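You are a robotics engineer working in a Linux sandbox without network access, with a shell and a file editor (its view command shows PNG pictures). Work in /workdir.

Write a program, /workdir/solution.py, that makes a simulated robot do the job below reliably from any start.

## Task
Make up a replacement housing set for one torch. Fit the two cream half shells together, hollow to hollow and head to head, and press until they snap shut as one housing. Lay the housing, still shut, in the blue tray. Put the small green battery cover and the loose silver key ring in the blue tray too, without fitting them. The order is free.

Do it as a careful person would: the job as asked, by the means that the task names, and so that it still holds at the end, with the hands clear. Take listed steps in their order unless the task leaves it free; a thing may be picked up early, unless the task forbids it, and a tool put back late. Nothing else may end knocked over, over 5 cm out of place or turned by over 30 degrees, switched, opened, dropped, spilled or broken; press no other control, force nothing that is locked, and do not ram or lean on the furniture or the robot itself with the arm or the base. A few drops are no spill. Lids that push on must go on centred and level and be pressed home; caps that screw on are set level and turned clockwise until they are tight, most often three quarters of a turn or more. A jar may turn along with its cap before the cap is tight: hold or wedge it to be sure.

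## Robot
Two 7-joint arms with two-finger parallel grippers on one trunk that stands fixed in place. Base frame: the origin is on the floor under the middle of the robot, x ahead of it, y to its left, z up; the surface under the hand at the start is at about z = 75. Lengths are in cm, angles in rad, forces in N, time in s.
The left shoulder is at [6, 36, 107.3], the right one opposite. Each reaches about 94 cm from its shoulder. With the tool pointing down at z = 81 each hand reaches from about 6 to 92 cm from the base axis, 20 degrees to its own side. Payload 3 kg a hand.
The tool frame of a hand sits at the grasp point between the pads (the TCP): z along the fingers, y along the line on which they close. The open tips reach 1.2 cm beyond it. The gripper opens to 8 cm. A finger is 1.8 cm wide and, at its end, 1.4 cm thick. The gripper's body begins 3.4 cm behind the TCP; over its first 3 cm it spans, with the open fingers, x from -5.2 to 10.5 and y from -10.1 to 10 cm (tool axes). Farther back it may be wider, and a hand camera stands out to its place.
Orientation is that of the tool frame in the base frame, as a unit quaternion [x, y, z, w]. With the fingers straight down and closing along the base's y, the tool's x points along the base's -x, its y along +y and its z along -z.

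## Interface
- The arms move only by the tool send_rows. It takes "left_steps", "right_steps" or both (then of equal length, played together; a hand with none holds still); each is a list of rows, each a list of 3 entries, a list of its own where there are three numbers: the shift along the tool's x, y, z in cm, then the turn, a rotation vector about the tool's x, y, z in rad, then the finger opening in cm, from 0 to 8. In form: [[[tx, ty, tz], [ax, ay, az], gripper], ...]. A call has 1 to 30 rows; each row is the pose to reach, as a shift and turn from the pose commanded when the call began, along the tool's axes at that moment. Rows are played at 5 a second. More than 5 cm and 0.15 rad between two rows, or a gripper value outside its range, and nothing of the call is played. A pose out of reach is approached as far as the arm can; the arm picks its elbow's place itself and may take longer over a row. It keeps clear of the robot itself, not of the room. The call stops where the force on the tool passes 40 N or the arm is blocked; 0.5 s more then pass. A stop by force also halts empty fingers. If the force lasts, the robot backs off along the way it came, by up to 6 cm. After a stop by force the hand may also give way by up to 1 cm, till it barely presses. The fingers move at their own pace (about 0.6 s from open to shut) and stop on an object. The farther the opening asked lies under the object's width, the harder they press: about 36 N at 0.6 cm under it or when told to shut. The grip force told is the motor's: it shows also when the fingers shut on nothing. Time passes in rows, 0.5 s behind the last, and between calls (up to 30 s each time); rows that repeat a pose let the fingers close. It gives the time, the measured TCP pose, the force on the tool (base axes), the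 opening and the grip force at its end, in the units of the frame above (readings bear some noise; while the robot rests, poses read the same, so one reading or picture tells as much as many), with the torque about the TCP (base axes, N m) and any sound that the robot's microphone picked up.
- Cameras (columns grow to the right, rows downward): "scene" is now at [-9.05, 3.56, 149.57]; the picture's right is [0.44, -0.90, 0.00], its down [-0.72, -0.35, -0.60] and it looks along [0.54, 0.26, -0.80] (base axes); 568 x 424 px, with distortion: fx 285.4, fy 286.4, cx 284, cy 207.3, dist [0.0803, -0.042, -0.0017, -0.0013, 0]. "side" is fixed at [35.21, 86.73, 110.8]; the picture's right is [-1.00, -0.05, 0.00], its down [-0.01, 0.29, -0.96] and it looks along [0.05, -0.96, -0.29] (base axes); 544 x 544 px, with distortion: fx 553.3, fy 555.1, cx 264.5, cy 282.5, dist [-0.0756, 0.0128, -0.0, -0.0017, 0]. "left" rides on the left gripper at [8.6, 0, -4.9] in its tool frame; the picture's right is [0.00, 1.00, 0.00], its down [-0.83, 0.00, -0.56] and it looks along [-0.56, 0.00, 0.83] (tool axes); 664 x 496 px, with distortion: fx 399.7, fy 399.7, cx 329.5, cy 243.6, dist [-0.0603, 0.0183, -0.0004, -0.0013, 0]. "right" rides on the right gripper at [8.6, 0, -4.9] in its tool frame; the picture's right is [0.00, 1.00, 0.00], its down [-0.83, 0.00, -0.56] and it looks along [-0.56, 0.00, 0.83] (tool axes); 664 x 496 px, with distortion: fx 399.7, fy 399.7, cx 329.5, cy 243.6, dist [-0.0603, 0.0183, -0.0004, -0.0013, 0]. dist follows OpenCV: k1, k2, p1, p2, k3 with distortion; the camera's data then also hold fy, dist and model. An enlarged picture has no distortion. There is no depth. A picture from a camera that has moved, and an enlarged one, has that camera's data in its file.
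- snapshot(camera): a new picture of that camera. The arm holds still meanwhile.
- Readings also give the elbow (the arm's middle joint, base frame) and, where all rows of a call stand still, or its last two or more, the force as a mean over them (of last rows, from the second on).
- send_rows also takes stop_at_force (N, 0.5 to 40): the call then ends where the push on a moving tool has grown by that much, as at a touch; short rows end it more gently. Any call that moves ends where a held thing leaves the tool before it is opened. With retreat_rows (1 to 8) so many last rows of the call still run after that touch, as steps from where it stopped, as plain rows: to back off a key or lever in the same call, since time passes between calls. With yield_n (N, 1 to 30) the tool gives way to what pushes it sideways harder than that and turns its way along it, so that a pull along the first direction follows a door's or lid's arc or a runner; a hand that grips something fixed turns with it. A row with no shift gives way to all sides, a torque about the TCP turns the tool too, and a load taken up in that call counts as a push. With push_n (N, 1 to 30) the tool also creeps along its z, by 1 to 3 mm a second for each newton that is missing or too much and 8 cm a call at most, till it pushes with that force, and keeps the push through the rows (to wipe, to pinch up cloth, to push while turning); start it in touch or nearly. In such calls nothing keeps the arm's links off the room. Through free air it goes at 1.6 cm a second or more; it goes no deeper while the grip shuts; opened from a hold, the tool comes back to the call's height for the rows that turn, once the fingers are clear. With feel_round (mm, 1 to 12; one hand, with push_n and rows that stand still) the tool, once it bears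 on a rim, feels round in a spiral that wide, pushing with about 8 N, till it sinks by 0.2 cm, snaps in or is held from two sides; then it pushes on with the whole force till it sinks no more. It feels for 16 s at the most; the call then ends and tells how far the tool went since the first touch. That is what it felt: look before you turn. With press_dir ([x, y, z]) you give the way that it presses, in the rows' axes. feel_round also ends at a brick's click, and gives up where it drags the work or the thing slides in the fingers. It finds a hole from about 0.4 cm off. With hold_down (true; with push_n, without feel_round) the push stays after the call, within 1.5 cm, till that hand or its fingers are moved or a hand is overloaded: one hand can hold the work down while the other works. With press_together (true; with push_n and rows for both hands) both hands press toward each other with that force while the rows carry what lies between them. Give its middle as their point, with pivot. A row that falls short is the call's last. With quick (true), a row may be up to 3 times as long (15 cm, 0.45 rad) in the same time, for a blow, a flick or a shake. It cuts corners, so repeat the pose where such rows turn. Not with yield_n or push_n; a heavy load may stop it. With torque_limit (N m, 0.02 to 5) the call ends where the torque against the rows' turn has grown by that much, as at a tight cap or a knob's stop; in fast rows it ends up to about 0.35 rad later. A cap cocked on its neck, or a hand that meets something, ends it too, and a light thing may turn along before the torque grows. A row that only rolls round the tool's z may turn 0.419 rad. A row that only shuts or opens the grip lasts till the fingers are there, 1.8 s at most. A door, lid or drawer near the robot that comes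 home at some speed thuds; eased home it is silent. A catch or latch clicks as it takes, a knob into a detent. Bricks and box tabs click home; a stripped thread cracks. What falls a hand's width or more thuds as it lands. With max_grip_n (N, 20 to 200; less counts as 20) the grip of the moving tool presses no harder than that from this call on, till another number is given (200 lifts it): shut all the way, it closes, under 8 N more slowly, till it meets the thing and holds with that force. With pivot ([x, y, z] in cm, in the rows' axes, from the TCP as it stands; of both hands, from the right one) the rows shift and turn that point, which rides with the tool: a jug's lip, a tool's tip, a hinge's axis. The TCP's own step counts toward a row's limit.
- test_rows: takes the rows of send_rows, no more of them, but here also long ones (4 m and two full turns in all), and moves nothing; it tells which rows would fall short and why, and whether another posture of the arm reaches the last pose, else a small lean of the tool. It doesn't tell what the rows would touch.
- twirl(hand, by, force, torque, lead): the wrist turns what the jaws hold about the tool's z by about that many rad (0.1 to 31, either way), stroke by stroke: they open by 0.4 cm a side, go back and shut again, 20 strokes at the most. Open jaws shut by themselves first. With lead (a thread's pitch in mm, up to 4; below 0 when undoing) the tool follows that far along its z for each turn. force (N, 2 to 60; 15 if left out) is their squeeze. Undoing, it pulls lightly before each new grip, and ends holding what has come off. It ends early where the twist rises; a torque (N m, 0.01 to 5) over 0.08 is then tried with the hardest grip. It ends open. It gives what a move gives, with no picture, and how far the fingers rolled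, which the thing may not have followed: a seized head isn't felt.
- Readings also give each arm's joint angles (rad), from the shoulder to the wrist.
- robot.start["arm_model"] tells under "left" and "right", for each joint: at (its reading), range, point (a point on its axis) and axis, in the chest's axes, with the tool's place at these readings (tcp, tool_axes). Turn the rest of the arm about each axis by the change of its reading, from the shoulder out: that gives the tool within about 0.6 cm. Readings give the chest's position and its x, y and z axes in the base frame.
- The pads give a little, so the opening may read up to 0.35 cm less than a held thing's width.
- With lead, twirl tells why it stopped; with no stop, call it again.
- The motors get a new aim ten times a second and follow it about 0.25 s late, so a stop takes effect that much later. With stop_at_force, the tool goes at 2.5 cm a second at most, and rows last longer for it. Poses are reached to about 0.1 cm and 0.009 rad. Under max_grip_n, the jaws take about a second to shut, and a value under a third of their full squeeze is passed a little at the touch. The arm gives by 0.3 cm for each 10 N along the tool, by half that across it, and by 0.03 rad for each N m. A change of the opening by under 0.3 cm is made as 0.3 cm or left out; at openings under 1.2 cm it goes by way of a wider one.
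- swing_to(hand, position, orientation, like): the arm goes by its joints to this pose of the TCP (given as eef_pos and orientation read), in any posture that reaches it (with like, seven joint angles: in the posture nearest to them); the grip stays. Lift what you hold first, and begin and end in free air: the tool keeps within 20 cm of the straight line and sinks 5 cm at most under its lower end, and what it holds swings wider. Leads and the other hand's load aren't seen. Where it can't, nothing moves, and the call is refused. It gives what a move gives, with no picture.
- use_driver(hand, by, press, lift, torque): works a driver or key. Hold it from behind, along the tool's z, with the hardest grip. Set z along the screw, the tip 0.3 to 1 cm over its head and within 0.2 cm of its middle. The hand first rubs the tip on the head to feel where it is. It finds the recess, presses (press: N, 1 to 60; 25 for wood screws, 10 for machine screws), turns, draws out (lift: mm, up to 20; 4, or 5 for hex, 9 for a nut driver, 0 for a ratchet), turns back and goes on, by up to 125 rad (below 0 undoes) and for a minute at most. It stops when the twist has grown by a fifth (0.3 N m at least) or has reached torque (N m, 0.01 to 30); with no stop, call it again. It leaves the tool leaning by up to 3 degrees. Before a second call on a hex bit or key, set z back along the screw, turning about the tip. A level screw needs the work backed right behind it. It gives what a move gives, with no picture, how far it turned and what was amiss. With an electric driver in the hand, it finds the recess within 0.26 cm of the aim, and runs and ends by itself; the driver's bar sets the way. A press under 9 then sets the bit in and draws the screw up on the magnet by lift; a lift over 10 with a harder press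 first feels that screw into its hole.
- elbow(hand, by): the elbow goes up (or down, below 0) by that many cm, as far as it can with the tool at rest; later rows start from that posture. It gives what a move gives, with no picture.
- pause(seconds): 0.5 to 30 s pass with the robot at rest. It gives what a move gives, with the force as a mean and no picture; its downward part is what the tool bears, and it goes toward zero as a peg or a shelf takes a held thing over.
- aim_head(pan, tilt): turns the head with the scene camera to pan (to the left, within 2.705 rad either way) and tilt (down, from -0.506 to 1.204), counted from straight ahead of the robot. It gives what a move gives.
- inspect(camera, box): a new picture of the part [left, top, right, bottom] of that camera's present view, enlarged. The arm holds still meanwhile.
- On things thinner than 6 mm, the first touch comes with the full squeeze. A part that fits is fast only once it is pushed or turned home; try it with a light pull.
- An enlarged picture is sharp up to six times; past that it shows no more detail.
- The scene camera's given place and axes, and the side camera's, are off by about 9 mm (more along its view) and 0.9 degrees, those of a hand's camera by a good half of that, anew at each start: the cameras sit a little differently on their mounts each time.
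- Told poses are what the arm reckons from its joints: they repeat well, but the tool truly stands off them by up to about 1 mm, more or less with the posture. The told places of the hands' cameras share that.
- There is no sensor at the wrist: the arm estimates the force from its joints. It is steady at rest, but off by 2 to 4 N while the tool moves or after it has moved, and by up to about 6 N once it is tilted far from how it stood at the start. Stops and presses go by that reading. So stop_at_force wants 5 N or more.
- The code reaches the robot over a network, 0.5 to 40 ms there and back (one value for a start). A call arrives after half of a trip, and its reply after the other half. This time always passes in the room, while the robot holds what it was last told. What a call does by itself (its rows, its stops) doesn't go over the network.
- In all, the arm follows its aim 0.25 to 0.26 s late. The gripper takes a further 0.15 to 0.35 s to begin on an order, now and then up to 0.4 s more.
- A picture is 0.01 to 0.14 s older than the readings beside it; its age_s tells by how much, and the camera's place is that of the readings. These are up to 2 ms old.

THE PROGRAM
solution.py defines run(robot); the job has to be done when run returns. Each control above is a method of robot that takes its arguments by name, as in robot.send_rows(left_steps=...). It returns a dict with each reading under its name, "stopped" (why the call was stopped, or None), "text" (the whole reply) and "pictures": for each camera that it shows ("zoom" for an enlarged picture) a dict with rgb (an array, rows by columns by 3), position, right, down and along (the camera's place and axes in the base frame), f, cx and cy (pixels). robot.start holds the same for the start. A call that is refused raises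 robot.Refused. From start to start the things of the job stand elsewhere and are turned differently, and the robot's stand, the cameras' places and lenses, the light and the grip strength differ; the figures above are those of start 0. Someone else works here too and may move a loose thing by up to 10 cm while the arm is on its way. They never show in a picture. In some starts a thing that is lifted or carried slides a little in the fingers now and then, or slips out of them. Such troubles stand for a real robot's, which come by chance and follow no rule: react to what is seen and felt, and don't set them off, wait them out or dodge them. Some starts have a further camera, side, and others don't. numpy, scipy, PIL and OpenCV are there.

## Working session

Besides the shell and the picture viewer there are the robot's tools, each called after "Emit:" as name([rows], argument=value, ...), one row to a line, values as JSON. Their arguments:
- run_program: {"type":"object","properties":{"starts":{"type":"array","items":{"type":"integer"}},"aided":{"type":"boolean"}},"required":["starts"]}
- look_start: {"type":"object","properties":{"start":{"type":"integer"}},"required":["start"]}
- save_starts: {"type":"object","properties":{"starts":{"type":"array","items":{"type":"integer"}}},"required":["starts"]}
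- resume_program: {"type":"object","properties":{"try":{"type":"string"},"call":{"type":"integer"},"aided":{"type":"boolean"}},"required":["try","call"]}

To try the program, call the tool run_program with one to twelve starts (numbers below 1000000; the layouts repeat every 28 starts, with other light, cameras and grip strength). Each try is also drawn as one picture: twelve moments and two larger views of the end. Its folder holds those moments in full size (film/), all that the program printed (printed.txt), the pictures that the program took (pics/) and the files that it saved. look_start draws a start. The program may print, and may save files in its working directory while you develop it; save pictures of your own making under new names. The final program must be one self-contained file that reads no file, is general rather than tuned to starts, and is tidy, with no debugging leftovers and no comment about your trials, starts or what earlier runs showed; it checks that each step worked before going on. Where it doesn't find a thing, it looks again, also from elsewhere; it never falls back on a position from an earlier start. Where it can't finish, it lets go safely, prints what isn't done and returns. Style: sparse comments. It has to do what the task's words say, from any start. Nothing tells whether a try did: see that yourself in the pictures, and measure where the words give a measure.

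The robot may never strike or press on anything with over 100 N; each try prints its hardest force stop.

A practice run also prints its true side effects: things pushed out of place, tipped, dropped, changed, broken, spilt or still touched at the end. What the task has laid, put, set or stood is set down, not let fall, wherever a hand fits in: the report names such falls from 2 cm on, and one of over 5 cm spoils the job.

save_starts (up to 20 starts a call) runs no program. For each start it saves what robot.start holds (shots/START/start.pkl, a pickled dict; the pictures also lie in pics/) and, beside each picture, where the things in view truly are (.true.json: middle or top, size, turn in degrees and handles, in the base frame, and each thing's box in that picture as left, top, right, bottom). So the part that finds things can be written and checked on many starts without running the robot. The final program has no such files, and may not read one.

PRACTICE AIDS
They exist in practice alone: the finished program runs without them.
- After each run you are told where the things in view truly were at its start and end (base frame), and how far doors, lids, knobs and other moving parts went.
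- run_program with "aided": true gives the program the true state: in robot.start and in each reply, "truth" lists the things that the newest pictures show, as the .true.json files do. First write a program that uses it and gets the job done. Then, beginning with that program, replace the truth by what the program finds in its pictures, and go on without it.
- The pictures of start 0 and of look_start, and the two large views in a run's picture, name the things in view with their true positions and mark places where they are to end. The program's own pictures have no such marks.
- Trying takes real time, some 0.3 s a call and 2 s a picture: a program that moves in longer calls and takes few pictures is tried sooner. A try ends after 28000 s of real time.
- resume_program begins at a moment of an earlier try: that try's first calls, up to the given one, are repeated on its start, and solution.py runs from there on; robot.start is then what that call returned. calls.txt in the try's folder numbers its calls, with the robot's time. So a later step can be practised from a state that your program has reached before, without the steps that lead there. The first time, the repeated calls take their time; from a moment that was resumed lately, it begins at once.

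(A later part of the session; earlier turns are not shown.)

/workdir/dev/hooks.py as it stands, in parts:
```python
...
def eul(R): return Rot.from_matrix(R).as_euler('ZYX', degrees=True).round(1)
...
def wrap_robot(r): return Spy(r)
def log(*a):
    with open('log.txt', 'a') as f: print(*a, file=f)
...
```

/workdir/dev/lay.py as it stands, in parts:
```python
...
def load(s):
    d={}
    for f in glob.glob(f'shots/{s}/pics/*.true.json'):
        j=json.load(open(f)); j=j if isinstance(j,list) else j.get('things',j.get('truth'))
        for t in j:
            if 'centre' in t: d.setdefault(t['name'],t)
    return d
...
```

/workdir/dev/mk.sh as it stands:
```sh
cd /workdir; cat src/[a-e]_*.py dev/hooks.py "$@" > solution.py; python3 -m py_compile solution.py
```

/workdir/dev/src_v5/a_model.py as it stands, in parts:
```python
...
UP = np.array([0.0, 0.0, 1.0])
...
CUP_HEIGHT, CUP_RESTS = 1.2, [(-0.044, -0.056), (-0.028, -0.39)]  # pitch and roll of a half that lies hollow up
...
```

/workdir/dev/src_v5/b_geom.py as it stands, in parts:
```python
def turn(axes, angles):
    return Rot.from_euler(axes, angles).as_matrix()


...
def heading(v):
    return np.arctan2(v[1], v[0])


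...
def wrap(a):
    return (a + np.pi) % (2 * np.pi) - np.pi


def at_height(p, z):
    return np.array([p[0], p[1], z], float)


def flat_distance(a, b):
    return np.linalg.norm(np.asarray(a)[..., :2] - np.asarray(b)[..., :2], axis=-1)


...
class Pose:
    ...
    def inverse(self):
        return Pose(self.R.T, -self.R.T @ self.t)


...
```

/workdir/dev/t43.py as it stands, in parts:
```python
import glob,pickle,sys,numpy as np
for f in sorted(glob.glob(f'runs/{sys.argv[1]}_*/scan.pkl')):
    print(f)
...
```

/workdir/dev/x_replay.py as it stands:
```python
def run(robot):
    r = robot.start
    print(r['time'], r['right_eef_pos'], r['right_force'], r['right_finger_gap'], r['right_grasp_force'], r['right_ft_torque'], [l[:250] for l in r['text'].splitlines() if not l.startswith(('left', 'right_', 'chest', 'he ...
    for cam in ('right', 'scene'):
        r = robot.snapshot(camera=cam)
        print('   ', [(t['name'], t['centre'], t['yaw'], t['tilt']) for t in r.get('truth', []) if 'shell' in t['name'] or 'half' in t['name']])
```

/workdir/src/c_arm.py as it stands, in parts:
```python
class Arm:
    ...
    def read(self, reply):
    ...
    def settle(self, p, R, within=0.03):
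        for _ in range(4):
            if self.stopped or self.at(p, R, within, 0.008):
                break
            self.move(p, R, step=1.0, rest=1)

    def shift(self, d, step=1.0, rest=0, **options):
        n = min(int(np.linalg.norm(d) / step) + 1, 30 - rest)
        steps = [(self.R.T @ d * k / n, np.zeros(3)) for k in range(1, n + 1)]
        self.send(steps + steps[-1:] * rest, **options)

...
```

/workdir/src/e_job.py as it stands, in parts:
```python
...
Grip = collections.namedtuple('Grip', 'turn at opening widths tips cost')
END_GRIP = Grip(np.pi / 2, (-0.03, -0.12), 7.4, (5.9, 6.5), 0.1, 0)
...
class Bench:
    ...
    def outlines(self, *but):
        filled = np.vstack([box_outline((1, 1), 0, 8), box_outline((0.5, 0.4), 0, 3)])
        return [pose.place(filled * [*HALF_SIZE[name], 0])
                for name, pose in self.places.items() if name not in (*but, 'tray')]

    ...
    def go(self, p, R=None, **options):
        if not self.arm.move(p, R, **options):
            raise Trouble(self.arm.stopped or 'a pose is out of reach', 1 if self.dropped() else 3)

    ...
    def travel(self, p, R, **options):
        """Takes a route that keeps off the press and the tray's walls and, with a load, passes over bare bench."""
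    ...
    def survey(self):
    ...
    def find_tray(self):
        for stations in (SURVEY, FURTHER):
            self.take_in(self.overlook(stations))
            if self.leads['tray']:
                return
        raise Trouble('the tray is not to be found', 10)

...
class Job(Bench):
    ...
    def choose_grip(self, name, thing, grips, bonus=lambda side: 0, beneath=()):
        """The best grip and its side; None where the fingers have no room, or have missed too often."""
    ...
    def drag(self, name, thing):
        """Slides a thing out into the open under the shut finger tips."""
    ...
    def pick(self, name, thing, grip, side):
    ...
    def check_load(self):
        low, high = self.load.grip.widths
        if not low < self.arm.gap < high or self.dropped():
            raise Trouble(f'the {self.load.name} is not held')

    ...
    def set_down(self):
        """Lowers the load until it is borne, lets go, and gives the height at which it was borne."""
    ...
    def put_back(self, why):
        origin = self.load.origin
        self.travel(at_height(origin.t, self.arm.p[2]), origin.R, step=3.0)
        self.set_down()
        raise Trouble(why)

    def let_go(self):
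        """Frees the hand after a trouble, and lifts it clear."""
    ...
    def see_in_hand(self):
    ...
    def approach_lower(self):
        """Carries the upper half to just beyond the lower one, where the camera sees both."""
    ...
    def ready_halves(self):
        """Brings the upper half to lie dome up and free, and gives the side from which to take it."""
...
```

```bash
cd /workdir && cp dev/final_v4.py solution.py && sed -n 60,104p src/a_model.py && grep -n "def " src/b_geom.py src/d_find.py && sed -n '/^def fit_dome/,/^def overhang/p' src/d_find.py
```

```text
    r = CubicSpline(np.linspace(0, np.pi, spokes), r, axis=1)(a)
    polar = np.interp(u, np.arange(len(TAIL_ANGLES)), TAIL_ANGLES)[:, None]
    x = np.interp(u, len(TAIL_ANGLES) - 1 + np.arange(len(STATIONS)), STATIONS)[:, None]
    out = np.stack(np.broadcast_arrays(-np.cos(polar), np.sin(polar) * np.cos(a), np.sin(polar) * np.sin(a)), -1)
    mesh = np.stack(np.broadcast_arrays(x, -0.15 + 0 * a, 0.0), -1) + out * r[..., None]
    for ring in mesh:
        if HATCH[0] < ring[-1, 0] < HATCH[1]:
            k = np.flatnonzero((ring[:, 1] < -0.5) & (ring[:, 2] < HATCH[2]))[0]
            ring[k:] = ring[k] + (ring[k - 1] - ring[k]) * (HATCH[2] - ring[k, 2]) / (ring[k - 1, 2] - ring[k, 2])
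    lip = mesh[-1:] - 0.17 * out[-1:]
    return np.concatenate([mesh, lip, lip])


def away_from_notches(points):
    x, y, z = points[..., 0], points[..., 1], abs(points[..., 2])
    hatch = (np.minimum(abs(x - HATCH[0]), abs(x - HATCH[1])) < 0.15) & (y < -0.5) & (z < 0.5)
    eyelet = (abs(x + 3.2) < 0.3) & (abs(y + 0.1) < 0.28) & (z < 0.22)
    button = (x > 0.1) & (x < 1.0) & (y > 0.4) & (z < 0.35)
    screw = (x > -2.8) & (x < -2.45) & (y < -0.5) & (z < 0.15)
    return ~(hatch | eyelet | button | screw)


UPPER = shell_surface()
LOWER = UPPER * [1, 1, -1]
HOUSING = np.concatenate([UPPER, LOWER[:, ::-1], UPPER[:, :1]], axis=1)

TRAY_OUTSIDE, TRAY_RIM, TRAY_INSIDE = np.array([(7.8, 9.8), (7.25, 9.25), (6.6, 8.6)])
TRAY_HEIGHT, TRAY_FLOOR = 4.0, 0.38
RING_RADIUS = 1.17
CUP_HEIGHT, CUP_RESTS = 1.2, [(-0.044, -0.056), (-0.028, -0.39)]  # pitch and roll of a half that lies hollow up
# How an upper half may rest on the lower one: shift to the side, roll, height.
PROPS = [(0, 0, 0.5), (0, 0, 1.3), (0, 0.6, 0.9), (0, -0.6, 0.9), (1.6, -0.3, 0.5), (-1.8, 0.35, 0.6),
         (0, np.pi, 1.8), (0, 2.4, 1.5), (0, -2.4, 1.5)]


def box_outline(half, z=0.0, count=12):
    s = np.linspace(-1, 1, count + 1)[:-1] + 1 / count
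    one = np.ones(count)
    xy = np.vstack([np.c_[one, s], np.c_[-s, one], np.c_[-one, -s], np.c_[s, -one]]) * half
    return np.c_[xy, np.full(len(xy), z)]


TRAY = np.array([box_outline(TRAY_OUTSIDE - 0.3, 0.0, 30), box_outline(TRAY_OUTSIDE, TRAY_HEIGHT, 30)])
SHELL_OUTLINE = np.r_[UPPER[::-1, 0], UPPER[:, -1]]
HANDLE_HOLE = np.array([(-0.85 + np.cos(a), 0.8 + 0.3 * np.sin(a), 0) for a in np.arange(0, 6.2, 0.4)])
src/b_geom.py:2:def turn(axes, angles):
src/b_geom.py:6:def hand_down(yaw, lean=0.0):
src/b_geom.py:11:def heading(v):
src/b_geom.py:15:def along(yaw):
src/b_geom.py:19:def wrap(a):
src/b_geom.py:23:def at_height(p, z):
src/b_geom.py:27:def flat_distance(a, b):
src/b_geom.py:31:def box_distance(points, half, middle=(0, 0)):
src/b_geom.py:36:def angle_between(a, b):
src/b_geom.py:40:def colour_cast(rgb):
src/b_geom.py:51:    def __init__(self, pic, mount, cast):
src/b_geom.py:62:    def remount(self, mount):
src/b_geom.py:66:    def project(self, points):
src/b_geom.py:77:    def on_plane(self, uv, z):
src/b_geom.py:83:    def scale(self, point):
src/b_geom.py:86:    def inside(self, uv, margin=2):
src/b_geom.py:90:    def sample(self, points, image):
src/b_geom.py:94:    def hide_hand(self, hand, gap, loaded):
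src/b_geom.py:102:    def plan(self, z, step, centre=None, half=None):
src/b_geom.py:114:def plane_grid(centre, half, step, z):
src/b_geom.py:120:def disc(radius):
src/b_geom.py:124:def grow(mask, radius):
src/b_geom.py:128:def bench_print(view):
src/b_geom.py:135:def match_print(a, b, centre, z, search, step=0.07, win=20):
src/b_geom.py:167:def calibrate(views, bench):
src/b_geom.py:180:        def misfit(x):
src/b_geom.py:191:def silhouette(view, mesh, count=240):
src/b_geom.py:213:def rim(view, mesh):
src/b_geom.py:223:def walls(view, mesh):
src/b_geom.py:236:def find_edges(image, uv, normal, reach):
src/b_geom.py:248:    def __init__(self, R, t, score=0.0):
src/b_geom.py:251:    def place(self, points):
src/b_geom.py:254:    def local(self, points):
src/b_geom.py:257:    def __matmul__(self, other):
src/b_geom.py:260:    def inverse(self):
src/b_geom.py:264:def fit_pose(view, mesh, guess, spread, edge=silhouette, hidden=None, tint=CREAM, reaches=FINE):
src/d_find.py:3:def peaks(score, least, apart):
src/d_find.py:12:def match_shape(grid, member, outlines, band, turns, least):
src/d_find.py:29:def find_shells(view, bench, degrees=range(0, 360, 10)):
src/d_find.py:45:def find_covers(view, bench, **where):
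src/d_find.py:61:def find_rings(view, bench, **where):
src/d_find.py:68:    def at(radius, a):
src/d_find.py:89:def white_bodies(view, ring, shells):
src/d_find.py:105:def fit_tray(view, guess):
src/d_find.py:109:def blue(rgb):
src/d_find.py:114:def tray_stands(view, tray, contents):
src/d_find.py:126:def find_trays(view, bench):
src/d_find.py:134:def find_press(views, bench):
src/d_find.py:148:def find_front(views, bench):
src/d_find.py:161:def fit_dome(view, guess, reaches=FINE):
src/d_find.py:165:def fit_cup(view, mesh, guess):
src/d_find.py:172:def fit_housing(view, guess, floor):
src/d_find.py:184:def overhang(view, housing):
src/d_find.py:193:def looks_hollow(view, pose):
src/d_find.py:202:def resting_fits(view, guess, floor):
src/d_find.py:211:def propped_fits(view, guess, floor):
src/d_find.py:225:def fit_shell(view, guess, floor):
def fit_dome(view, guess, reaches=FINE):
    return fit_pose(view, UPPER, guess, [1, 1, 0.02, 0.002, 0.002, 0.3], reaches=reaches)


def fit_cup(view, mesh, guess):
    """A half that lies hollow up shows either its rim or, where that is lit, its outer wall."""
    fits = [fit_pose(view, mesh, guess, [1, 1, 0.03, 0.01, 0.005, 0.3], edge, tint=tint, reaches=COARSE)
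            for edge, tint in ((rim, BRIGHT), (silhouette, CREAM))]
    return max(fits, key=lambda fit: fit.score)


def fit_housing(view, guess, floor):
    """The pose of the shut housing, however it has rolled."""
    best = Pose(guess.R, guess.t)
    for roll, flip in itertools.product((-0.3, 3.4, 0.6, 2.5, -1.4, 1.6), (0, np.pi)):
        start = Pose(turn('ZX', [heading(guess.R[:, 0]) + flip, roll]), at_height(guess.t, floor + 1.25))
        fit = fit_pose(view, HOUSING, start, [1, 1, 0.08, 0.3, 0.05, 0.3], reaches=COARSE)
        best = max(best, fit, key=lambda pose: pose.score)
        if best.score > 0.85:
            break
    return best


def overhang(view, housing):
```

```bash
cd /workdir && sed -n '/^def looks_hollow/,$p' src/d_find.py && sed -n 1,14p src/b_geom.py
```

```text
def looks_hollow(view, pose):
    """A hollow shows a bright rim round a shaded inside; a dome is darkest at its edge."""
    edge = SHELL_OUTLINE[::2] * [1, 1, 0]
    inward = np.maximum(edge, -1.7) * [1, 0, 0] + [0, -0.15, 0] - edge
    inward /= np.linalg.norm(inward, axis=1)[:, None]
    outer, inner = view.sample(pose.place([edge + 0.1 * inward, edge + 0.4 * inward]), view.rgb[..., 2].copy())[0]
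    return np.median(outer - inner) > 6


def resting_fits(view, guess, floor):
    level, spot = turn('z', heading(guess.R[:, 0])), at_height(guess.t, floor)
    mirror = np.outer([1, -1, 1], [1, 1, -1])
    yield 'upper', False, fit_dome(view, Pose(level, spot), COARSE)
    for cup in turn('YX', CUP_RESTS):
        yield 'lower', True, fit_cup(view, LOWER, Pose(level @ cup, spot + CUP_HEIGHT * UP))
        yield 'upper', True, fit_cup(view, UPPER, Pose(level @ (cup * mirror), spot + CUP_HEIGHT * UP))


def propped_fits(view, guess, floor):
    """Fits for an upper half that sits loosely on the lower one, or lies on or across something."""
    pair = fit_housing(view, guess, floor)
    if pair.R[2, 2] > 0.5:
        yield 'upper', False, Pose(pair.R, pair.t, pair.score - 0.08)
    across = [pose for a in range(0, 360, 30) for pose in find_shells(view, floor + 0.8, range(a, a + 30, 10))[:1]]
    for pose in [guess] + sorted(across, key=lambda pose: -pose.score)[:6]:
        yaw = heading(pose.R[:, 0])
        for aside, roll, height in PROPS:
            start = Pose(turn('ZX', [yaw, roll]), at_height(pose.t + aside * along(yaw + np.pi / 2), floor + height))
            fit = fit_pose(view, UPPER, start, [1, 1, 0.4, 0.3, 0.2, 0.3], reaches=COARSE)
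            yield 'upper', fit.R[2, 2] < 0, Pose(fit.R, fit.t, fit.score - 0.15)


def fit_shell(view, guess, floor):
    """Tells which half lies at a place, and gives its pose."""
    best = None, Pose(guess.R, guess.t, 0.55)
    for fits, good in ((resting_fits, 0.9), (propped_fits, 0.8)):
        for name, hollow, fit in fits(view, guess, floor) if best[1].score < good else ():
            log('    ', name, hollow, looks_hollow(view, fit), round(float(fit.score), 2))
            if fit.score > best[1].score and hollow == looks_hollow(view, fit):
                best = name, fit
            if best[1].score > good:
                break
    return best

def turn(axes, angles):
    return Rot.from_euler(axes, angles).as_matrix()


def hand_down(yaw, lean=0.0):
    """Fingers down; at yaw 0 the camera is on the robot's side, and a lean lifts the camera."""
    return turn('z', yaw) @ np.diag([-1.0, 1.0, -1.0]) @ turn('y', lean)


def heading(v):
    return np.arctan2(v[1], v[0])
```

```bash
cd /workdir && cp -r src dev/src_v6 && cat > dev/x_scan.py <<'EOF'

CUP_GRIP = Grip(np.pi / 2, (-0.03, -0.15), 7.6, (5.9, 6.6), 0.55, 0)
def seat(job, spot, yaw):
    lower = job.places['lower']
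    choice = job.choose_grip('lower', lower, [CUP_GRIP])
    if not choice: return job.drag('lower', lower)
    job.pick('lower', lower, *choice)
    goal = Pose(turn('ZYX', [yaw, *CUP_RESTS[0]]), spot) @ job.load.held.inverse()
    job.travel(at_height(goal.t, job.arm.p[2]), goal.R, step=2.5)
    job.set_down()

def run(robot):
    job = Job(wrap_robot(robot)); arm = job.arm
    rng = np.random.default_rng(int(abs(robot.start['right_eef_pos'][0]) * 100))
    job.survey()
    job.tray_home = job.places['tray'].t
    done, out = 0, []
    home = None
    for attempt in range(25):
        try:
            side = job.ready_halves()
            lower = job.places['lower']
            if home is None:
                things = np.vstack(job.outlines('lower'))
                home = max((at_height(xy, job.top) for xy in itertools.product((44, 46, 48), range(-32, -12, 2))), key=lambda q: min(flat_distance(things, q).min(), 11) - 0.01 * flat_distance(q, lower.t))
                yaw = 0 if abs(heading(lower.R[:, 0])) < np.pi / 2 else np.pi
            if flat_distance(lower.t, home) > 3 or abs(eul(lower.R)[2]) > 12 or abs(wrap(heading(lower.R[:, 0]) - yaw)) > 0.5:
                seat(job, home, yaw)
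                continue
            job.pick('upper', job.places['upper'], END_GRIP, side)
            job.approach_lower()
            while done < 70:
                job.see_in_hand()
                lower = job.places['lower']
                if abs(eul(lower.R)[2]) > 12 or abs(wrap(heading(lower.R[:, 0]) - yaw)) > 0.6: job.put_back('rolled')
                off = np.array([rng.choice([-0.04, 0, 0.04]), rng.choice([-0.06, 0, 0.06]), 0])
                roll, pitch, step = rng.choice([-0.1, 0, 0.1]), rng.choice([-0.03, 0, 0.03]), rng.choice([0.03, 0.06, 0.15])
                dyaw = rng.choice([-0.01, 0, 0.01])
                mate = Pose(lower.R @ turn('ZYX', [dyaw, pitch, roll]), lower.t + lower.R @ off)
                goal = mate @ job.load.held.inverse()
                job.go(at_height(goal.t, max(arm.p[2] - 1, goal.t[2] + 1.2)), goal.R, step=2.0)
                job.go(goal.t + 0.55 * UP, goal.R, step=0.4, stop_at_force=8)
                arm.settle(goal.t + 0.55 * UP, goal.R)
                before = lower.R.T @ (arm.p - goal.t - 0.55 * UP) + off
                arm.shift(-0.85 * UP, step=step, stop_at_force=5)
                at = lower.R.T @ (arm.p - goal.t) + off
                rec = dict(side=side, low=lower.t, e=eul(lower.R), off=off, roll=roll, pitch=pitch, step=step, dyaw=dyaw, before=before, at=at, h=(arm.p - goal.t)[2], stopped=bool(arm.stopped), gap=arm.gap, f=arm.force, j=arm.joints, shut=job.shut, held=job.load.held.t, after=None, n=job.robot.n)
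                out.append(rec); done += 1
                pickle.dump(out, open('scan.pkl', 'wb'))
                if job.shut: return
                job.check_load()
                job.go(at_height(arm.p, goal.t[2] + 1.3), step=0.3)
                job.approach_lower()
                new = job.places['lower']
                rec['after'] = ((lower.inverse() @ new).t, eul(lower.R.T @ new.R))
                pickle.dump(out, open('scan.pkl', 'wb'))
            return
        except Trouble as t:
            log('TROUBLE', t, job.robot.n)
            if 'to be found' in str(t): return
            job.let_go()
EOF
sh dev/mk.sh dev/x_scan.py
```

```text
(no output)
```

Emit:
run_program(starts=[12,23,8,6,15,5])

```text
start 12: the program ran to its end; ended at 1575 s after 1312 calls; force stops 0; side effects: upper shell is still touched; picture: runs/071_start12/film.png
truly, at the start (base frame, cm): lower shell middle [32.6, -16.1, 75.7], turned -26.0 degrees; blue parts tray top [44.5, 15.5, 75.3], turned 7.0 degrees; battery cover middle [55.8, -19.3, 75.2], turned 28.0 degrees; blue parts tray middle [44.5, 15.5, 77.0], turned 7.0 degrees; key ring middle [58.9, -32.0, 75.1], turned 80.0 degrees; press lever middle [63.9, 26.2, 100.2], turned to -0.0 degrees (shut 0.0, open 100.0); press ram middle [69.0, 22.0, 91.0], slid to -0.0 (shut 0.0, open 5.2); mating upper half middle [47.8, -3.0, 75.7], turned 90.0 degrees; light module middle [68.1, -26.9, 75.5], turned -96.0 degrees; light module middle [68.4, -21.1, 75.7], turned -131.0 degrees; torch button middle [63.0, 36.3, 76.4], slid to -0.0 (shut 0.0, open 0.1); light module middle [71.6, -22.7, 75.7], turned -106.0 degrees; light module middle [72.3, -25.5, 75.7], turned 59.0 degrees; torch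 middle [64.0, 37.0, 76.2], turned 159.0 degrees; screw jar middle [56.0, 41.0, 78.0], turned 90.0 degrees; light module middle [72.0, -30.9, 75.5], turned -80.0 degrees
truly, at the end (base frame, cm): lower shell middle [43.6, -26.4, 75.7], turned -2.0 degrees; blue parts tray top [44.5, 15.5, 75.3], turned 7.0 degrees; battery cover middle [55.8, -19.3, 75.2], turned 28.0 degrees; blue parts tray middle [44.5, 15.5, 77.0], turned 7.0 degrees; key ring middle [58.9, -32.0, 75.1], turned 80.0 degrees; mating upper half middle [43.7, -21.8, 78.0], turned -2.0 degrees; light module middle [68.4, -21.1, 75.7], turned -131.0 degrees; light module middle [68.1, -26.9, 75.5], turned -96.0 degrees; light module middle [71.6, -22.7, 75.7], turned -106.0 degrees; light module middle [72.3, -25.5, 75.7], turned 59.0 degrees; light module middle [72.0, -30.9, 75.5], turned -80.0 degrees; light module middle [76.3, -23.7, 75.7], turned -144.0 degrees; light module middle [76.5, -27.5, 75.7], turned -95.0 degrees; light module middle [78.0, -21.3, 75.8], turned -68.0 degrees; steel parts dish middle [40.0, 47.0, 76.7], turned 90.0 degrees; light module middle [80.0, -21.4, 75.7], turned -45.0 degrees
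truly, parts that move: press lever turns from 0 (shut) to 100 (open) degrees: -0 at the start, -0 to -0 on the way, -0 at the end; press ram slides from 0 (shut) to 52 (open) mm: -0 at the start, -0 to -0 on the way, -0 at the end; torch button slides from 0 (shut) to 1 (open) mm: -0 at the start, -0 to -0 on the way, -0 at the end

start 23: the program ran to its end; ended at 1252 s after 936 calls; force stops 1, the hardest at 40 N; side effects: none; picture: runs/071_start23/film.png
truly, at the start (base frame, cm): lower shell middle [35.3, -3.7, 75.7], turned -126.0 degrees; blue parts tray top [40.0, 19.5, 75.3], turned -16.0 degrees; battery cover middle [52.7, -3.9, 75.2], turned -26.0 degrees; blue parts tray middle [40.0, 19.5, 77.0], turned -16.0 degrees; key ring middle [54.3, -27.3, 75.1], turned 108.0 degrees; press lever middle [63.9, 26.2, 100.2], turned to -0.0 degrees (shut 0.0, open 100.0); press ram middle [69.0, 22.0, 91.0], slid to -0.0 (shut 0.0, open 5.2); mating upper half middle [47.8, -3.0, 75.7], turned 90.0 degrees; light module middle [68.4, -21.1, 75.7], turned -131.0 degrees; light module middle [68.1, -27.0, 75.5], turned -96.0 degrees; screw jar middle [56.0, 41.0, 78.0], turned 90.0 degrees; torch button middle [63.0, 36.2, 76.4], slid to -0.0 (shut 0.0, open 0.1); light module middle [71.6, -22.7, 75.7], turned -106.0 degrees; light module middle [72.3, -25.5, 75.7], turned 59.0 degrees; torch middle [64.0, 37.0, 76.2], turned 159.0 degrees; light module middle [72.0, -30.9, 75.5], turned -80.0 degrees
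truly, at the end (base frame, cm): lower shell middle [45.7, -18.5, 75.7], turned -178.0 degrees; blue parts tray top [40.0, 19.5, 75.3], turned -16.0 degrees; battery cover middle [52.7, -3.9, 75.2], turned -26.0 degrees; blue parts tray middle [40.0, 19.5, 77.0], turned -16.0 degrees; key ring middle [54.3, -27.3, 75.1], turned 108.0 degrees; mating upper half middle [47.3, -35.4, 75.7], turned 94.0 degrees; light module middle [68.4, -21.1, 75.7], turned -131.0 degrees; light module middle [68.1, -27.0, 75.5], turned -96.0 degrees; light module middle [71.6, -22.7, 75.7], turned -106.0 degrees; light module middle [72.3, -25.5, 75.7], turned 59.0 degrees; light module middle [76.3, -23.7, 75.7], turned -144.0 degrees; light module middle [78.0, -21.3, 75.8], turned -68.0 degrees; light module middle [80.0, -21.4, 75.7], turned -45.0 degrees; light module middle [79.8, -15.3, 75.5], turned 100.0 degrees; steel parts dish middle [40.0, 47.0, 76.7], turned 90.0 degrees; light module middle [81.0, -18.5, 75.7], turned -11.0 degrees
truly, parts that move: press lever turns from 0 (shut) to 100 (open) degrees: -0 at the start, -0 to -0 on the way, -0 at the end; press ram slides from 0 (shut) to 52 (open) mm: -0 at the start, -0 to -0 on the way, -0 at the end; torch button slides from 0 (shut) to 1 (open) mm: -0 at the start, -0 to -0 on the way, -0 at the end

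start 8: the program ran to its end; ended at 530 s after 433 calls; force stops 0; side effects: none; picture: runs/071_start8/film.png
truly, at the start (base frame, cm): lower shell middle [34.9, -20.2, 75.7], turned 59.0 degrees; blue parts tray top [40.5, 24.1, 75.3], turned 76.0 degrees; battery cover middle [64.9, -10.0, 75.2], turned -140.0 degrees; blue parts tray middle [40.5, 24.1, 77.0], turned 76.0 degrees; key ring middle [64.0, -23.2, 75.1], turned 138.0 degrees; press lever middle [68.9, 21.2, 100.2], turned to -0.0 degrees (shut 0.0, open 100.0); press ram middle [74.0, 17.0, 91.0], slid to -0.0 (shut 0.0, open 5.2); screw jar middle [61.0, 36.0, 78.0], turned 90.0 degrees; torch button middle [68.0, 31.3, 76.4], slid to -0.0 (shut 0.0, open 0.1); torch middle [69.0, 32.0, 76.2], turned 159.0 degrees; steel parts dish middle [45.0, 42.0, 76.7], turned 90.0 degrees; mating upper half middle [52.8, -8.0, 75.7], turned 90.0 degrees; tester power slider middle [85.3, 34.9, 81.7], slid to 0.0 (shut 0.0, open 1.0); light module middle [73.4, -26.1, 75.7], turned -131.0 degrees; kitchen scale middle [71.0, 49.0, 75.9], turned 90.0 degrees; light module middle [73.1, -31.9, 75.5], turned -96.0 degrees
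truly, at the end (base frame, cm): lower shell middle [70.1, -67.7, 75.7], turned -76.0 degrees; blue parts tray top [40.5, 24.1, 75.3], turned 76.0 degrees; battery cover middle [64.9, -10.0, 75.2], turned -140.0 degrees; blue parts tray middle [40.5, 24.1, 77.0], turned 76.0 degrees; key ring middle [64.0, -23.2, 75.1], turned 138.0 degrees; mating upper half middle [42.3, -16.8, 75.7], turned 16.0 degrees; light module middle [73.4, -26.1, 75.7], turned -131.0 degrees; light module middle [73.1, -31.9, 75.5], turned -96.0 degrees; light module middle [76.6, -27.7, 75.7], turned -106.0 degrees; light module middle [77.3, -30.5, 75.7], turned 59.0 degrees; pliers middle [44.9, 53.8, 75.8], turned -180.0 degrees; steel parts dish middle [45.0, 42.0, 76.7], turned 90.0 degrees; light module middle [77.0, -35.9, 75.5], turned -80.0 degrees; light module middle [81.3, -28.7, 75.7], turned -144.0 degrees; light module middle [83.0, -26.3, 75.8], turned -68.0 degrees; light module middle [81.5, -32.5, 75.7], turned -95.0 degrees
truly, parts that move: press lever turns from 0 (shut) to 100 (open) degrees: -0 at the start, -0 to -0 on the way, -0 at the end; press ram slides from 0 (shut) to 52 (open) mm: -0 at the start, -0 to -0 on the way, -0 at the end; torch button slides from 0 (shut) to 1 (open) mm: -0 at the start, -0 to -0 on the way, -0 at the end; tester power slider slides from 0 (shut) to 10 (open) mm: 0 at the start, 0 to 0 on the way, 0 at the end

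start 6: the program ran to its end; ended at 1568 s after 1283 calls; force stops 0; side effects: none; picture: runs/071_start6/film.png
truly, at the start (base frame, cm): lower shell middle [41.9, -12.2, 75.7], turned 126.0 degrees; blue parts tray top [42.4, 28.4, 75.3], turned 98.0 degrees; battery cover middle [66.5, -7.4, 75.2], turned -137.0 degrees; blue parts tray middle [42.4, 28.4, 77.0], turned 98.0 degrees; key ring middle [61.3, -15.6, 75.1], turned 24.0 degrees; press lever middle [68.9, 26.2, 100.2], turned to -0.0 degrees (shut 0.0, open 100.0); press ram middle [74.0, 22.0, 91.0], slid to -0.0 (shut 0.0, open 5.2); light module middle [73.4, -21.1, 75.7], turned -131.0 degrees; light module middle [73.1, -26.9, 75.5], turned -96.0 degrees; mating upper half middle [52.8, -3.0, 75.7], turned 90.0 degrees; light module middle [76.6, -22.7, 75.7], turned -106.0 degrees; light module middle [77.3, -25.5, 75.7], turned 59.0 degrees; light module middle [77.0, -30.9, 75.5], turned -80.0 degrees; light module middle [81.3, -23.7, 75.7], turned -144.0 degrees; screw jar middle [61.0, 41.0, 78.0], turned 90.0 degrees; light module middle [81.5, -27.5, 75.7], turned -95.0 degrees
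truly, at the end (base frame, cm): lower shell middle [44.1, -16.1, 75.7], turned -174.0 degrees; blue parts tray top [42.4, 28.4, 75.3], turned 98.0 degrees; battery cover middle [66.5, -7.4, 75.2], turned -137.0 degrees; blue parts tray middle [42.4, 28.4, 77.0], turned 98.0 degrees; key ring middle [61.3, -15.6, 75.1], turned 24.0 degrees; mating upper half middle [43.6, -12.8, 75.7], turned -170.0 degrees; light module middle [73.4, -21.1, 75.7], turned -131.0 degrees; light module middle [73.1, -26.9, 75.5], turned -96.0 degrees; light module middle [76.6, -22.7, 75.7], turned -106.0 degrees; light module middle [77.3, -25.5, 75.7], turned 59.0 degrees; steel parts dish middle [45.0, 47.0, 76.7], turned 90.0 degrees; light module middle [81.3, -23.7, 75.7], turned -144.0 degrees; pliers middle [44.9, 58.8, 75.8], turned -180.0 degrees; light module middle [83.0, -21.3, 75.8], turned -68.0 degrees; light module middle [84.8, -15.2, 75.5], turned 100.0 degrees; light module middle [85.0, -21.4, 75.7], turned -45.0 degrees
truly, parts that move: press lever turns from 0 (shut) to 100 (open) degrees: -0 at the start, -0 to -0 on the way, -0 at the end; press ram slides from 0 (shut) to 52 (open) mm: -0 at the start, -0 to -0 on the way, -0 at the end; torch button slides from 0 (shut) to 1 (open) mm: -0 at the start, -0 to -0 on the way, -0 at the end

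start 15: the program ran to its end; ended at 1068 s after 937 calls; force stops 0; side effects: upper shell is still touched; picture: runs/071_start15/film.png
truly, at the start (base frame, cm): lower shell middle [29.9, -20.2, 75.7], turned -25.0 degrees; blue parts tray top [36.7, 17.4, 75.3], turned 143.0 degrees; battery cover middle [60.3, -17.3, 75.2], turned 18.0 degrees; blue parts tray middle [36.7, 17.4, 77.0], turned 143.0 degrees; key ring middle [60.3, -21.5, 75.1], turned -27.0 degrees; press lever middle [63.9, 26.2, 100.2], turned to -0.0 degrees (shut 0.0, open 100.0); press ram middle [69.0, 22.0, 91.0], slid to -0.0 (shut 0.0, open 5.2); light module middle [68.1, -26.9, 75.5], turned -96.0 degrees; light module middle [68.4, -21.1, 75.7], turned -131.0 degrees; light module middle [72.3, -25.5, 75.7], turned 59.0 degrees; light module middle [71.6, -22.7, 75.7], turned -106.0 degrees; light module middle [72.0, -30.9, 75.5], turned -80.0 degrees; mating upper half middle [47.8, -3.0, 75.7], turned 90.0 degrees; torch middle [67.8, -45.2, 76.2], turned 64.0 degrees; light module middle [76.5, -27.5, 75.7], turned -95.0 degrees; torch button middle [63.0, 36.3, 76.4], slid to -0.0 (shut 0.0, open 0.1)
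truly, at the end (base frame, cm): lower shell middle [43.7, -21.7, 75.7], turned -5.0 degrees; blue parts tray top [36.7, 17.4, 75.3], turned 143.0 degrees; battery cover middle [60.3, -17.3, 75.2], turned 18.0 degrees; blue parts tray middle [36.7, 17.4, 77.0], turned 143.0 degrees; key ring middle [60.3, -21.5, 75.1], turned -27.0 degrees; mating upper half middle [44.0, -17.2, 78.0], turned -5.0 degrees; light module middle [68.4, -21.1, 75.7], turned -131.0 degrees; light module middle [68.1, -26.9, 75.5], turned -96.0 degrees; light module middle [71.6, -22.7, 75.7], turned -106.0 degrees; light module middle [72.3, -25.5, 75.7], turned 59.0 degrees; light module middle [72.0, -30.9, 75.5], turned -80.0 degrees; light module middle [76.3, -23.7, 75.7], turned -144.0 degrees; light module middle [76.5, -27.5, 75.7], turned -95.0 degrees; light module middle [78.0, -21.3, 75.8], turned -68.0 degrees; light module middle [79.8, -15.2, 75.5], turned 100.0 degrees; steel parts dish middle [40.0, 47.0, 76.7], turned 90.0 degrees
truly, parts that move: press lever turns from 0 (shut) to 100 (open) degrees: -0 at the start, -0 to -0 on the way, -0 at the end; press ram slides from 0 (shut) to 52 (open) mm: -0 at the start, -0 to -0 on the way, -0 at the end; torch button slides from 0 (shut) to 1 (open) mm: -0 at the start, -0 to -0 on the way, -0 at the end

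start 5: the program ran to its end; ended at 1041 s after 886 calls; force stops 0; side effects: none; picture: runs/071_start5/film.png
truly, at the start (base frame, cm): lower shell middle [42.5, -36.4, 75.7], turned 54.0 degrees; blue parts tray top [49.9, 16.7, 75.3], turned 41.0 degrees; battery cover middle [60.9, -8.8, 75.2], turned 75.0 degrees; blue parts tray middle [49.9, 16.7, 77.0], turned 41.0 degrees; key ring middle [64.2, -20.2, 75.1], turned -120.0 degrees; press lever middle [68.9, 26.2, 100.2], turned to -0.0 degrees (shut 0.0, open 100.0); press ram middle [74.0, 22.0, 91.0], slid to -0.0 (shut 0.0, open 5.2); screw jar middle [61.0, 41.0, 78.0], turned 90.0 degrees; torch button middle [68.0, 36.3, 76.4], slid to -0.0 (shut 0.0, open 0.1); torch middle [69.0, 37.0, 76.2], turned 159.0 degrees; mating upper half middle [52.8, -3.0, 75.7], turned 90.0 degrees; light module middle [73.1, -26.9, 75.5], turned -96.0 degrees; steel parts dish middle [45.0, 47.0, 76.7], turned 90.0 degrees; torch middle [72.8, -45.2, 76.2], turned 64.0 degrees; light module middle [73.4, -21.1, 75.7], turned -131.0 degrees; light module middle [77.0, -30.9, 75.5], turned -80.0 degrees
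truly, at the end (base frame, cm): lower shell middle [43.7, -78.3, 75.7], turned 38.0 degrees; blue parts tray top [49.9, 16.7, 75.3], turned 41.0 degrees; battery cover middle [60.9, -8.8, 75.2], turned 75.0 degrees; blue parts tray middle [49.9, 16.7, 77.0], turned 41.0 degrees; key ring middle [64.2, -20.2, 75.1], turned -120.0 degrees; mating upper half middle [52.9, -2.9, 75.7], turned 90.0 degrees; light module middle [73.4, -21.1, 75.7], turned -131.0 degrees; light module middle [73.1, -26.9, 75.5], turned -96.0 degrees; steel parts dish middle [45.0, 47.0, 76.7], turned 90.0 degrees; light module middle [76.6, -22.7, 75.7], turned -106.0 degrees; light module middle [77.3, -25.5, 75.7], turned 59.0 degrees; pliers middle [44.9, 58.8, 75.8], turned -180.0 degrees; light module middle [77.0, -30.9, 75.5], turned -80.0 degrees; light module middle [81.3, -23.7, 75.7], turned -144.0 degrees; light module middle [83.0, -21.3, 75.8], turned -68.0 degrees; light module middle [81.5, -27.5, 75.7], turned -95.0 degrees
truly, parts that move: press lever turns from 0 (shut) to 100 (open) degrees: -0 at the start, -0 to -0 on the way, -0 at the end; press ram slides from 0 (shut) to 52 (open) mm: -0 at the start, -0 to -0 on the way, -0 at the end; torch button slides from 0 (shut) to 1 (open) mm: -0 at the start, -0 to -0 on the way, -0 at the end
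```

```bash
cd /workdir && cp dev/final_v4.py solution.py && cat > dev/t44.py <<'EOF'
import glob,pickle,sys,numpy as np
R=[]
for n in sys.argv[1:]:
  for f in sorted(glob.glob(f'runs/{n}_*/scan.pkl')):
    L=pickle.load(open(f,'rb'))
    for r in L:
        r['run']=f[5:-9]; a=r['after']
        if r['gap']<6.1 or r['h']>0.45: r['k']='B'
        elif not r['stopped'] or r['h']<-0.12: r['k']='E'
        elif r['h']<0.04: r['k']='L'
        elif a is None: r['k']='?'
        elif abs(a[1][0])>2.2 or np.abs(a[0][:2]-r['at'][:2]).max()>0.2: r['k']='T'
        else: r['k']='.'
    print(f[5:-9],'side',L[0]['side'],''.join(r['k'] for r in L)); R+=L
def tab(name,fn):
    print(name)
    for v in sorted({fn(r) for r in R}):
        s=[r for r in R if fn(r)==v]
        print('  ',v,len(s),{k:sum(r['k']==k for r in s) for k in '.TLEB?'}, 'h',np.median([r['h'] for r in s]).round(2))
if __name__=='__main__':
  tab('x',lambda r:float(r['off'][0])); tab('y',lambda r:float(r['off'][1]))
  for k in ('roll','pitch','step','dyaw'):
    if k in R[0]: tab(k,lambda r:float(r[k]))
EOF
python3 dev/t44.py 071
```

```text
071_start12 side 0 ..?.?...T..T..??.?..T..T......TT.....T..?.B...TET.....T....T..........
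071_start15 side 0 .T.T....TT.............T..T....T.........T.L.T.T...T..ETT...T.....L...
071_start23 side 1 .T..?TT...T.T.E.?..LT...TTT..B
071_start5 side 0 .T..T..T................T...TT..............TT......TTE....T......E
071_start6 side 1 ?TL..T..?...T..T......E..TT....T..T??T...T.....LLT....T..?...T..TBT.
071_start8 side 0 T........T..TLT......T.T.?E
x
   -0.04 120 {'.': 96, 'T': 16, 'L': 1, 'E': 1, 'B': 1, '?': 5} h 0.15
   0.0 111 {'.': 75, 'T': 22, 'L': 5, 'E': 3, 'B': 1, '?': 5} h 0.15
   0.04 101 {'.': 64, 'T': 28, 'L': 1, 'E': 3, 'B': 1, '?': 4} h 0.15
y
   -0.06 117 {'.': 76, 'T': 30, 'L': 6, 'E': 2, 'B': 1, '?': 2} h 0.15
   0.0 118 {'.': 84, 'T': 21, 'L': 0, 'E': 4, 'B': 1, '?': 8} h 0.15
   0.06 97 {'.': 75, 'T': 15, 'L': 1, 'E': 1, 'B': 1, '?': 4} h 0.15
roll
   -0.1 105 {'.': 64, 'T': 31, 'L': 4, 'E': 2, 'B': 1, '?': 3} h 0.16
   0.0 119 {'.': 98, 'T': 9, 'L': 1, 'E': 4, 'B': 0, '?': 7} h 0.15
   0.1 108 {'.': 73, 'T': 26, 'L': 2, 'E': 1, 'B': 2, '?': 4} h 0.16
pitch
   -0.03 95 {'.': 72, 'T': 16, 'L': 1, 'E': 1, 'B': 0, '?': 5} h 0.17
   0.0 109 {'.': 67, 'T': 28, 'L': 2, 'E': 2, 'B': 3, '?': 7} h 0.14
   0.03 128 {'.': 96, 'T': 22, 'L': 4, 'E': 4, 'B': 0, '?': 2} h 0.15
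step
   0.03 106 {'.': 70, 'T': 26, 'L': 5, 'E': 2, 'B': 0, '?': 3} h 0.15
   0.06 108 {'.': 75, 'T': 24, 'L': 1, 'E': 3, 'B': 1, '?': 4} h 0.15
   0.15 118 {'.': 90, 'T': 16, 'L': 1, 'E': 2, 'B': 2, '?': 7} h 0.15
dyaw
   -0.01 105 {'.': 74, 'T': 25, 'L': 2, 'E': 1, 'B': 0, '?': 3} h 0.16
   0.0 108 {'.': 75, 'T': 22, 'L': 1, 'E': 4, 'B': 1, '?': 5} h 0.15
   0.01 119 {'.': 86, 'T': 19, 'L': 4, 'E': 2, 'B': 2, '?': 6} h 0.15
```

```bash
cd /workdir && cat > dev/t45.py <<'EOF'
import sys; sys.argv=['', '071']
exec(open('dev/t44.py').read().split("if __name__")[0])
for r in R:
    if r['k'] in 'EBL': print(r['k'],r['run'],r['n'],'s',r['side'],r['before'][:2].round(2),'roll',r['roll'],'pitch',r['pitch'],'dyaw',r['dyaw'],'step',r['step'],'h',r['h'].round(2),r['gap'])
print('twists: h and yaw')
T=[r for r in R if r['k']=='T']; N=[r for r in R if r['k']=='.']
print(np.percentile([r['h'] for r in T],[10,50,90]),np.percentile([r['h'] for r in N],[10,50,90]))
print(np.round(sorted(r['after'][1][0] for r in T)))
for s in (0,1):
    n=[r for r in N if r['side']==s]
    print('side',s,'yaw follow',np.mean([r['after'][1][0]-np.degrees(r['dyaw']) for r in n]).round(2),'xy follow',np.mean([r['after'][0][:2]-r['at'][:2] for r in n],0).round(3),np.std([r['after'][0][:2]-r['at'][:2] for r in n],0).round(3), 'before-off sd', np.std([r['before'][:2]-r['off'][:2] for r in n],0).round(3), np.mean([r['before'][:2]-r['off'][:2] for r in n],0).round(3))
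    for ax in (0,1):
        for lo,hi in ((-1,-.08),(-.08,-.04),(-.04,0),(0,.04),(.04,.08),(.08,1)):
            q=[r for r in R if r['side']==s and lo<=r['before'][ax]<hi]
            print('   ','xy'[ax],lo,hi,len(q),'bad',sum(r['k'] in 'TLEB' for r in q),end=';')
        print()
print('roll x y'); 
for ro in (-.1,0,.1):
    print(ro,[(lambda q:f"{sum(r['k'] in 'TLEB' for r in q)}/{len(q)}")([r for r in R if r['roll']==ro and abs(r['off'][1]-y)<.01]) for y in (-.06,0,.06)])
EOF
python3 dev/t45.py | tail -42; grep -h TROUBLE runs/071_*/log.txt | sed 's/ [0-9]*$//' | cut -c1-90 | sort | uniq -c | sort -rn | head -20
```

```text
071_start12 side 0 ..?.?...T..T..??.?..T..T......TT.....T..?.B...TET.....T....T..........
071_start15 side 0 .T.T....TT.............T..T....T.........T.L.T.T...T..ETT...T.....L...
071_start23 side 1 .T..?TT...T.T.E.?..LT...TTT..B
071_start5 side 0 .T..T..T................T...TT..............TT......TTE....T......E
071_start6 side 1 ?TL..T..?...T..T......E..TT....T..T??T...T.....LLT....T..?...T..TBT.
071_start8 side 0 T........T..TLT......T.T.?E
B 071_start12 901 s 0 [0.08 0.01] roll 0.1 pitch 0.0 dyaw 0.01 step 0.15 h 0.77 4.1
E 071_start12 982 s 0 [-0.   -0.08] roll 0.0 pitch -0.03 dyaw 0.0 step 0.06 h -0.29 6.25
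L 071_start15 532 s 0 [ 0.02 -0.07] roll -0.1 pitch 0.03 dyaw -0.01 step 0.15 h -0.01 6.22
E 071_start15 701 s 0 [-0.05 -0.15] roll 0.0 pitch 0.0 dyaw 0.0 step 0.06 h -0.3 6.24
L 071_start15 901 s 0 [-0.01 -0.07] roll -0.1 pitch 0.03 dyaw 0.0 step 0.03 h -0.09 6.24
E 071_start23 436 s 1 [0.04 0.02] roll 0.1 pitch 0.0 dyaw 0.0 step 0.15 h -0.13 6.26
L 071_start23 759 s 1 [-0.05  0.06] roll -0.1 pitch 0.03 dyaw 0.01 step 0.03 h -0.03 6.26
B 071_start23 864 s 1 [-0.07 -0.01] roll -0.1 pitch 0.0 dyaw 0.0 step 0.15 h 1.2 3.93
E 071_start5 691 s 0 [ 0.04 -0.04] roll 0.0 pitch 0.03 dyaw -0.01 step 0.06 h -0.21 6.23
E 071_start5 841 s 0 [0.01 0.  ] roll -0.1 pitch 0.03 dyaw 0.0 step 0.03 h -0.26 6.26
L 071_start6 150 s 1 [-0.05 -0.06] roll 0.0 pitch -0.03 dyaw 0.01 step 0.03 h 0.02 6.24
E 071_start6 498 s 0 [-0.08 -0.03] roll 0.0 pitch 0.03 dyaw 0.01 step 0.15 h -0.29 6.24
L 071_start6 869 s 1 [0.01 0.02] roll -0.1 pitch 0.0 dyaw -0.01 step 0.03 h 0.02 6.24
L 071_start6 880 s 1 [ 0.03 -0.09] roll 0.1 pitch 0.0 dyaw 0.01 step 0.06 h -0.01 6.24
B 071_start6 1142 s 1 [0.02 0.03] roll 0.1 pitch 0.0 dyaw 0.01 step 0.06 h -0.3 0.0
L 071_start8 212 s 0 [-0.02  0.02] roll 0.1 pitch 0.03 dyaw 0.01 step 0.03 h -0.06 6.24
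E 071_start8 372 s 0 [0.01 0.02] roll -0.1 pitch 0.03 dyaw 0.01 step 0.03 h -0.37 6.26
twists: h and yaw
[0.11491896 0.1874254  0.23364584] [0.12026546 0.14745223 0.18980329]
[-18. -14. -11. -11. -11. -10.  -9.  -8.  -8.  -8.  -7.  -6.  -6.  -6.
  -6.  -6.  -6.  -5.  -5.  -5.  -4.  -4.  -4.  -3.  -2.  -1.  -1.  -1.
  -1.  -1.  -1.  -1.  -1.  -1.  -0.  -0.  -0.  -0.   0.   0.   1.   1.
   2.   2.   2.   3.   3.   3.   4.   4.   4.   4.   4.   5.   5.   5.
   6.   6.   6.   6.   6.   7.   7.   8.   8.  18.]
side 0 yaw follow -0.35 xy follow [-0.002 -0.021] [0.038 0.104] before-off sd [0.035 0.034] [0.    0.001]
    x -1 -0.08 14 bad 1;    x -0.08 -0.04 44 bad 8;    x -0.04 0 75 bad 10;    x 0 0.04 73 bad 17;    x 0.04 0.08 41 bad 19;    x 0.08 1 13 bad 3;
    y -1 -0.08 24 bad 10;    y -0.08 -0.04 60 bad 22;    y -0.04 0 59 bad 7;    y 0 0.04 45 bad 9;    y 0.04 0.08 53 bad 7;    y 0.08 1 19 bad 3;
side 1 yaw follow 0.59 xy follow [-0.009  0.026] [0.026 0.105] before-off sd [0.037 0.044] [ 0.001 -0.001]
    x -1 -0.08 2 bad 1;    x -0.08 -0.04 13 bad 6;    x -0.04 0 23 bad 6;    x 0 0.04 23 bad 11;    x 0.04 0.08 8 bad 1;    x 0.08 1 3 bad 0;
    y -1 -0.08 10 bad 4;    y -0.08 -0.04 15 bad 5;    y -0.04 0 18 bad 5;    y 0 0.04 13 bad 7;    y 0.04 0.08 12 bad 3;    y 0.08 1 4 bad 1;
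roll x y
-0.1 ['18/33', '12/38', '8/34']
0 ['9/41', '3/35', '2/43']
0.1 ['12/43', '11/45', '8/20']
     22 TROUBLE the lower is not seen where it lay
     12 TROUBLE stopped in row 3 (right hand): the held thing left the tool; the commanded pose is
     11 TROUBLE stopped in row 4 (right hand): the held thing left the tool; the commanded pose is
      6 TROUBLE the upper is not held
      6 TROUBLE the lower half has moved
      4 TROUBLE stopped in row 5 (right hand): the held thing left the tool; the commanded pose is
      2 TROUBLE the lower is not to be found
      2 TROUBLE stopped in row 8 (right hand): the held thing left the tool; the commanded pose is
      2 TROUBLE stopped in row 6 (right hand): the held thing left the tool; the commanded pose is
      2 TROUBLE stopped in row 2 (right hand): the held thing left the tool; the commanded pose is
      2 TROUBLE rolled
      1 TROUBLE the upper is not seen where it lay
      1 TROUBLE the upper half does not come to lie dome up
      1 TROUBLE stopped in row 9 (right hand): the held thing left the tool; the commanded pose is
      1 TROUBLE stopped in row 7 (right hand): the held thing left the tool; the commanded pose is
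      1 TROUBLE stopped in row 13 (right hand): the force on the tool changed by as much as was as
      1 TROUBLE stopped in row 11 (right hand): the held thing left the tool; the commanded pose i
```

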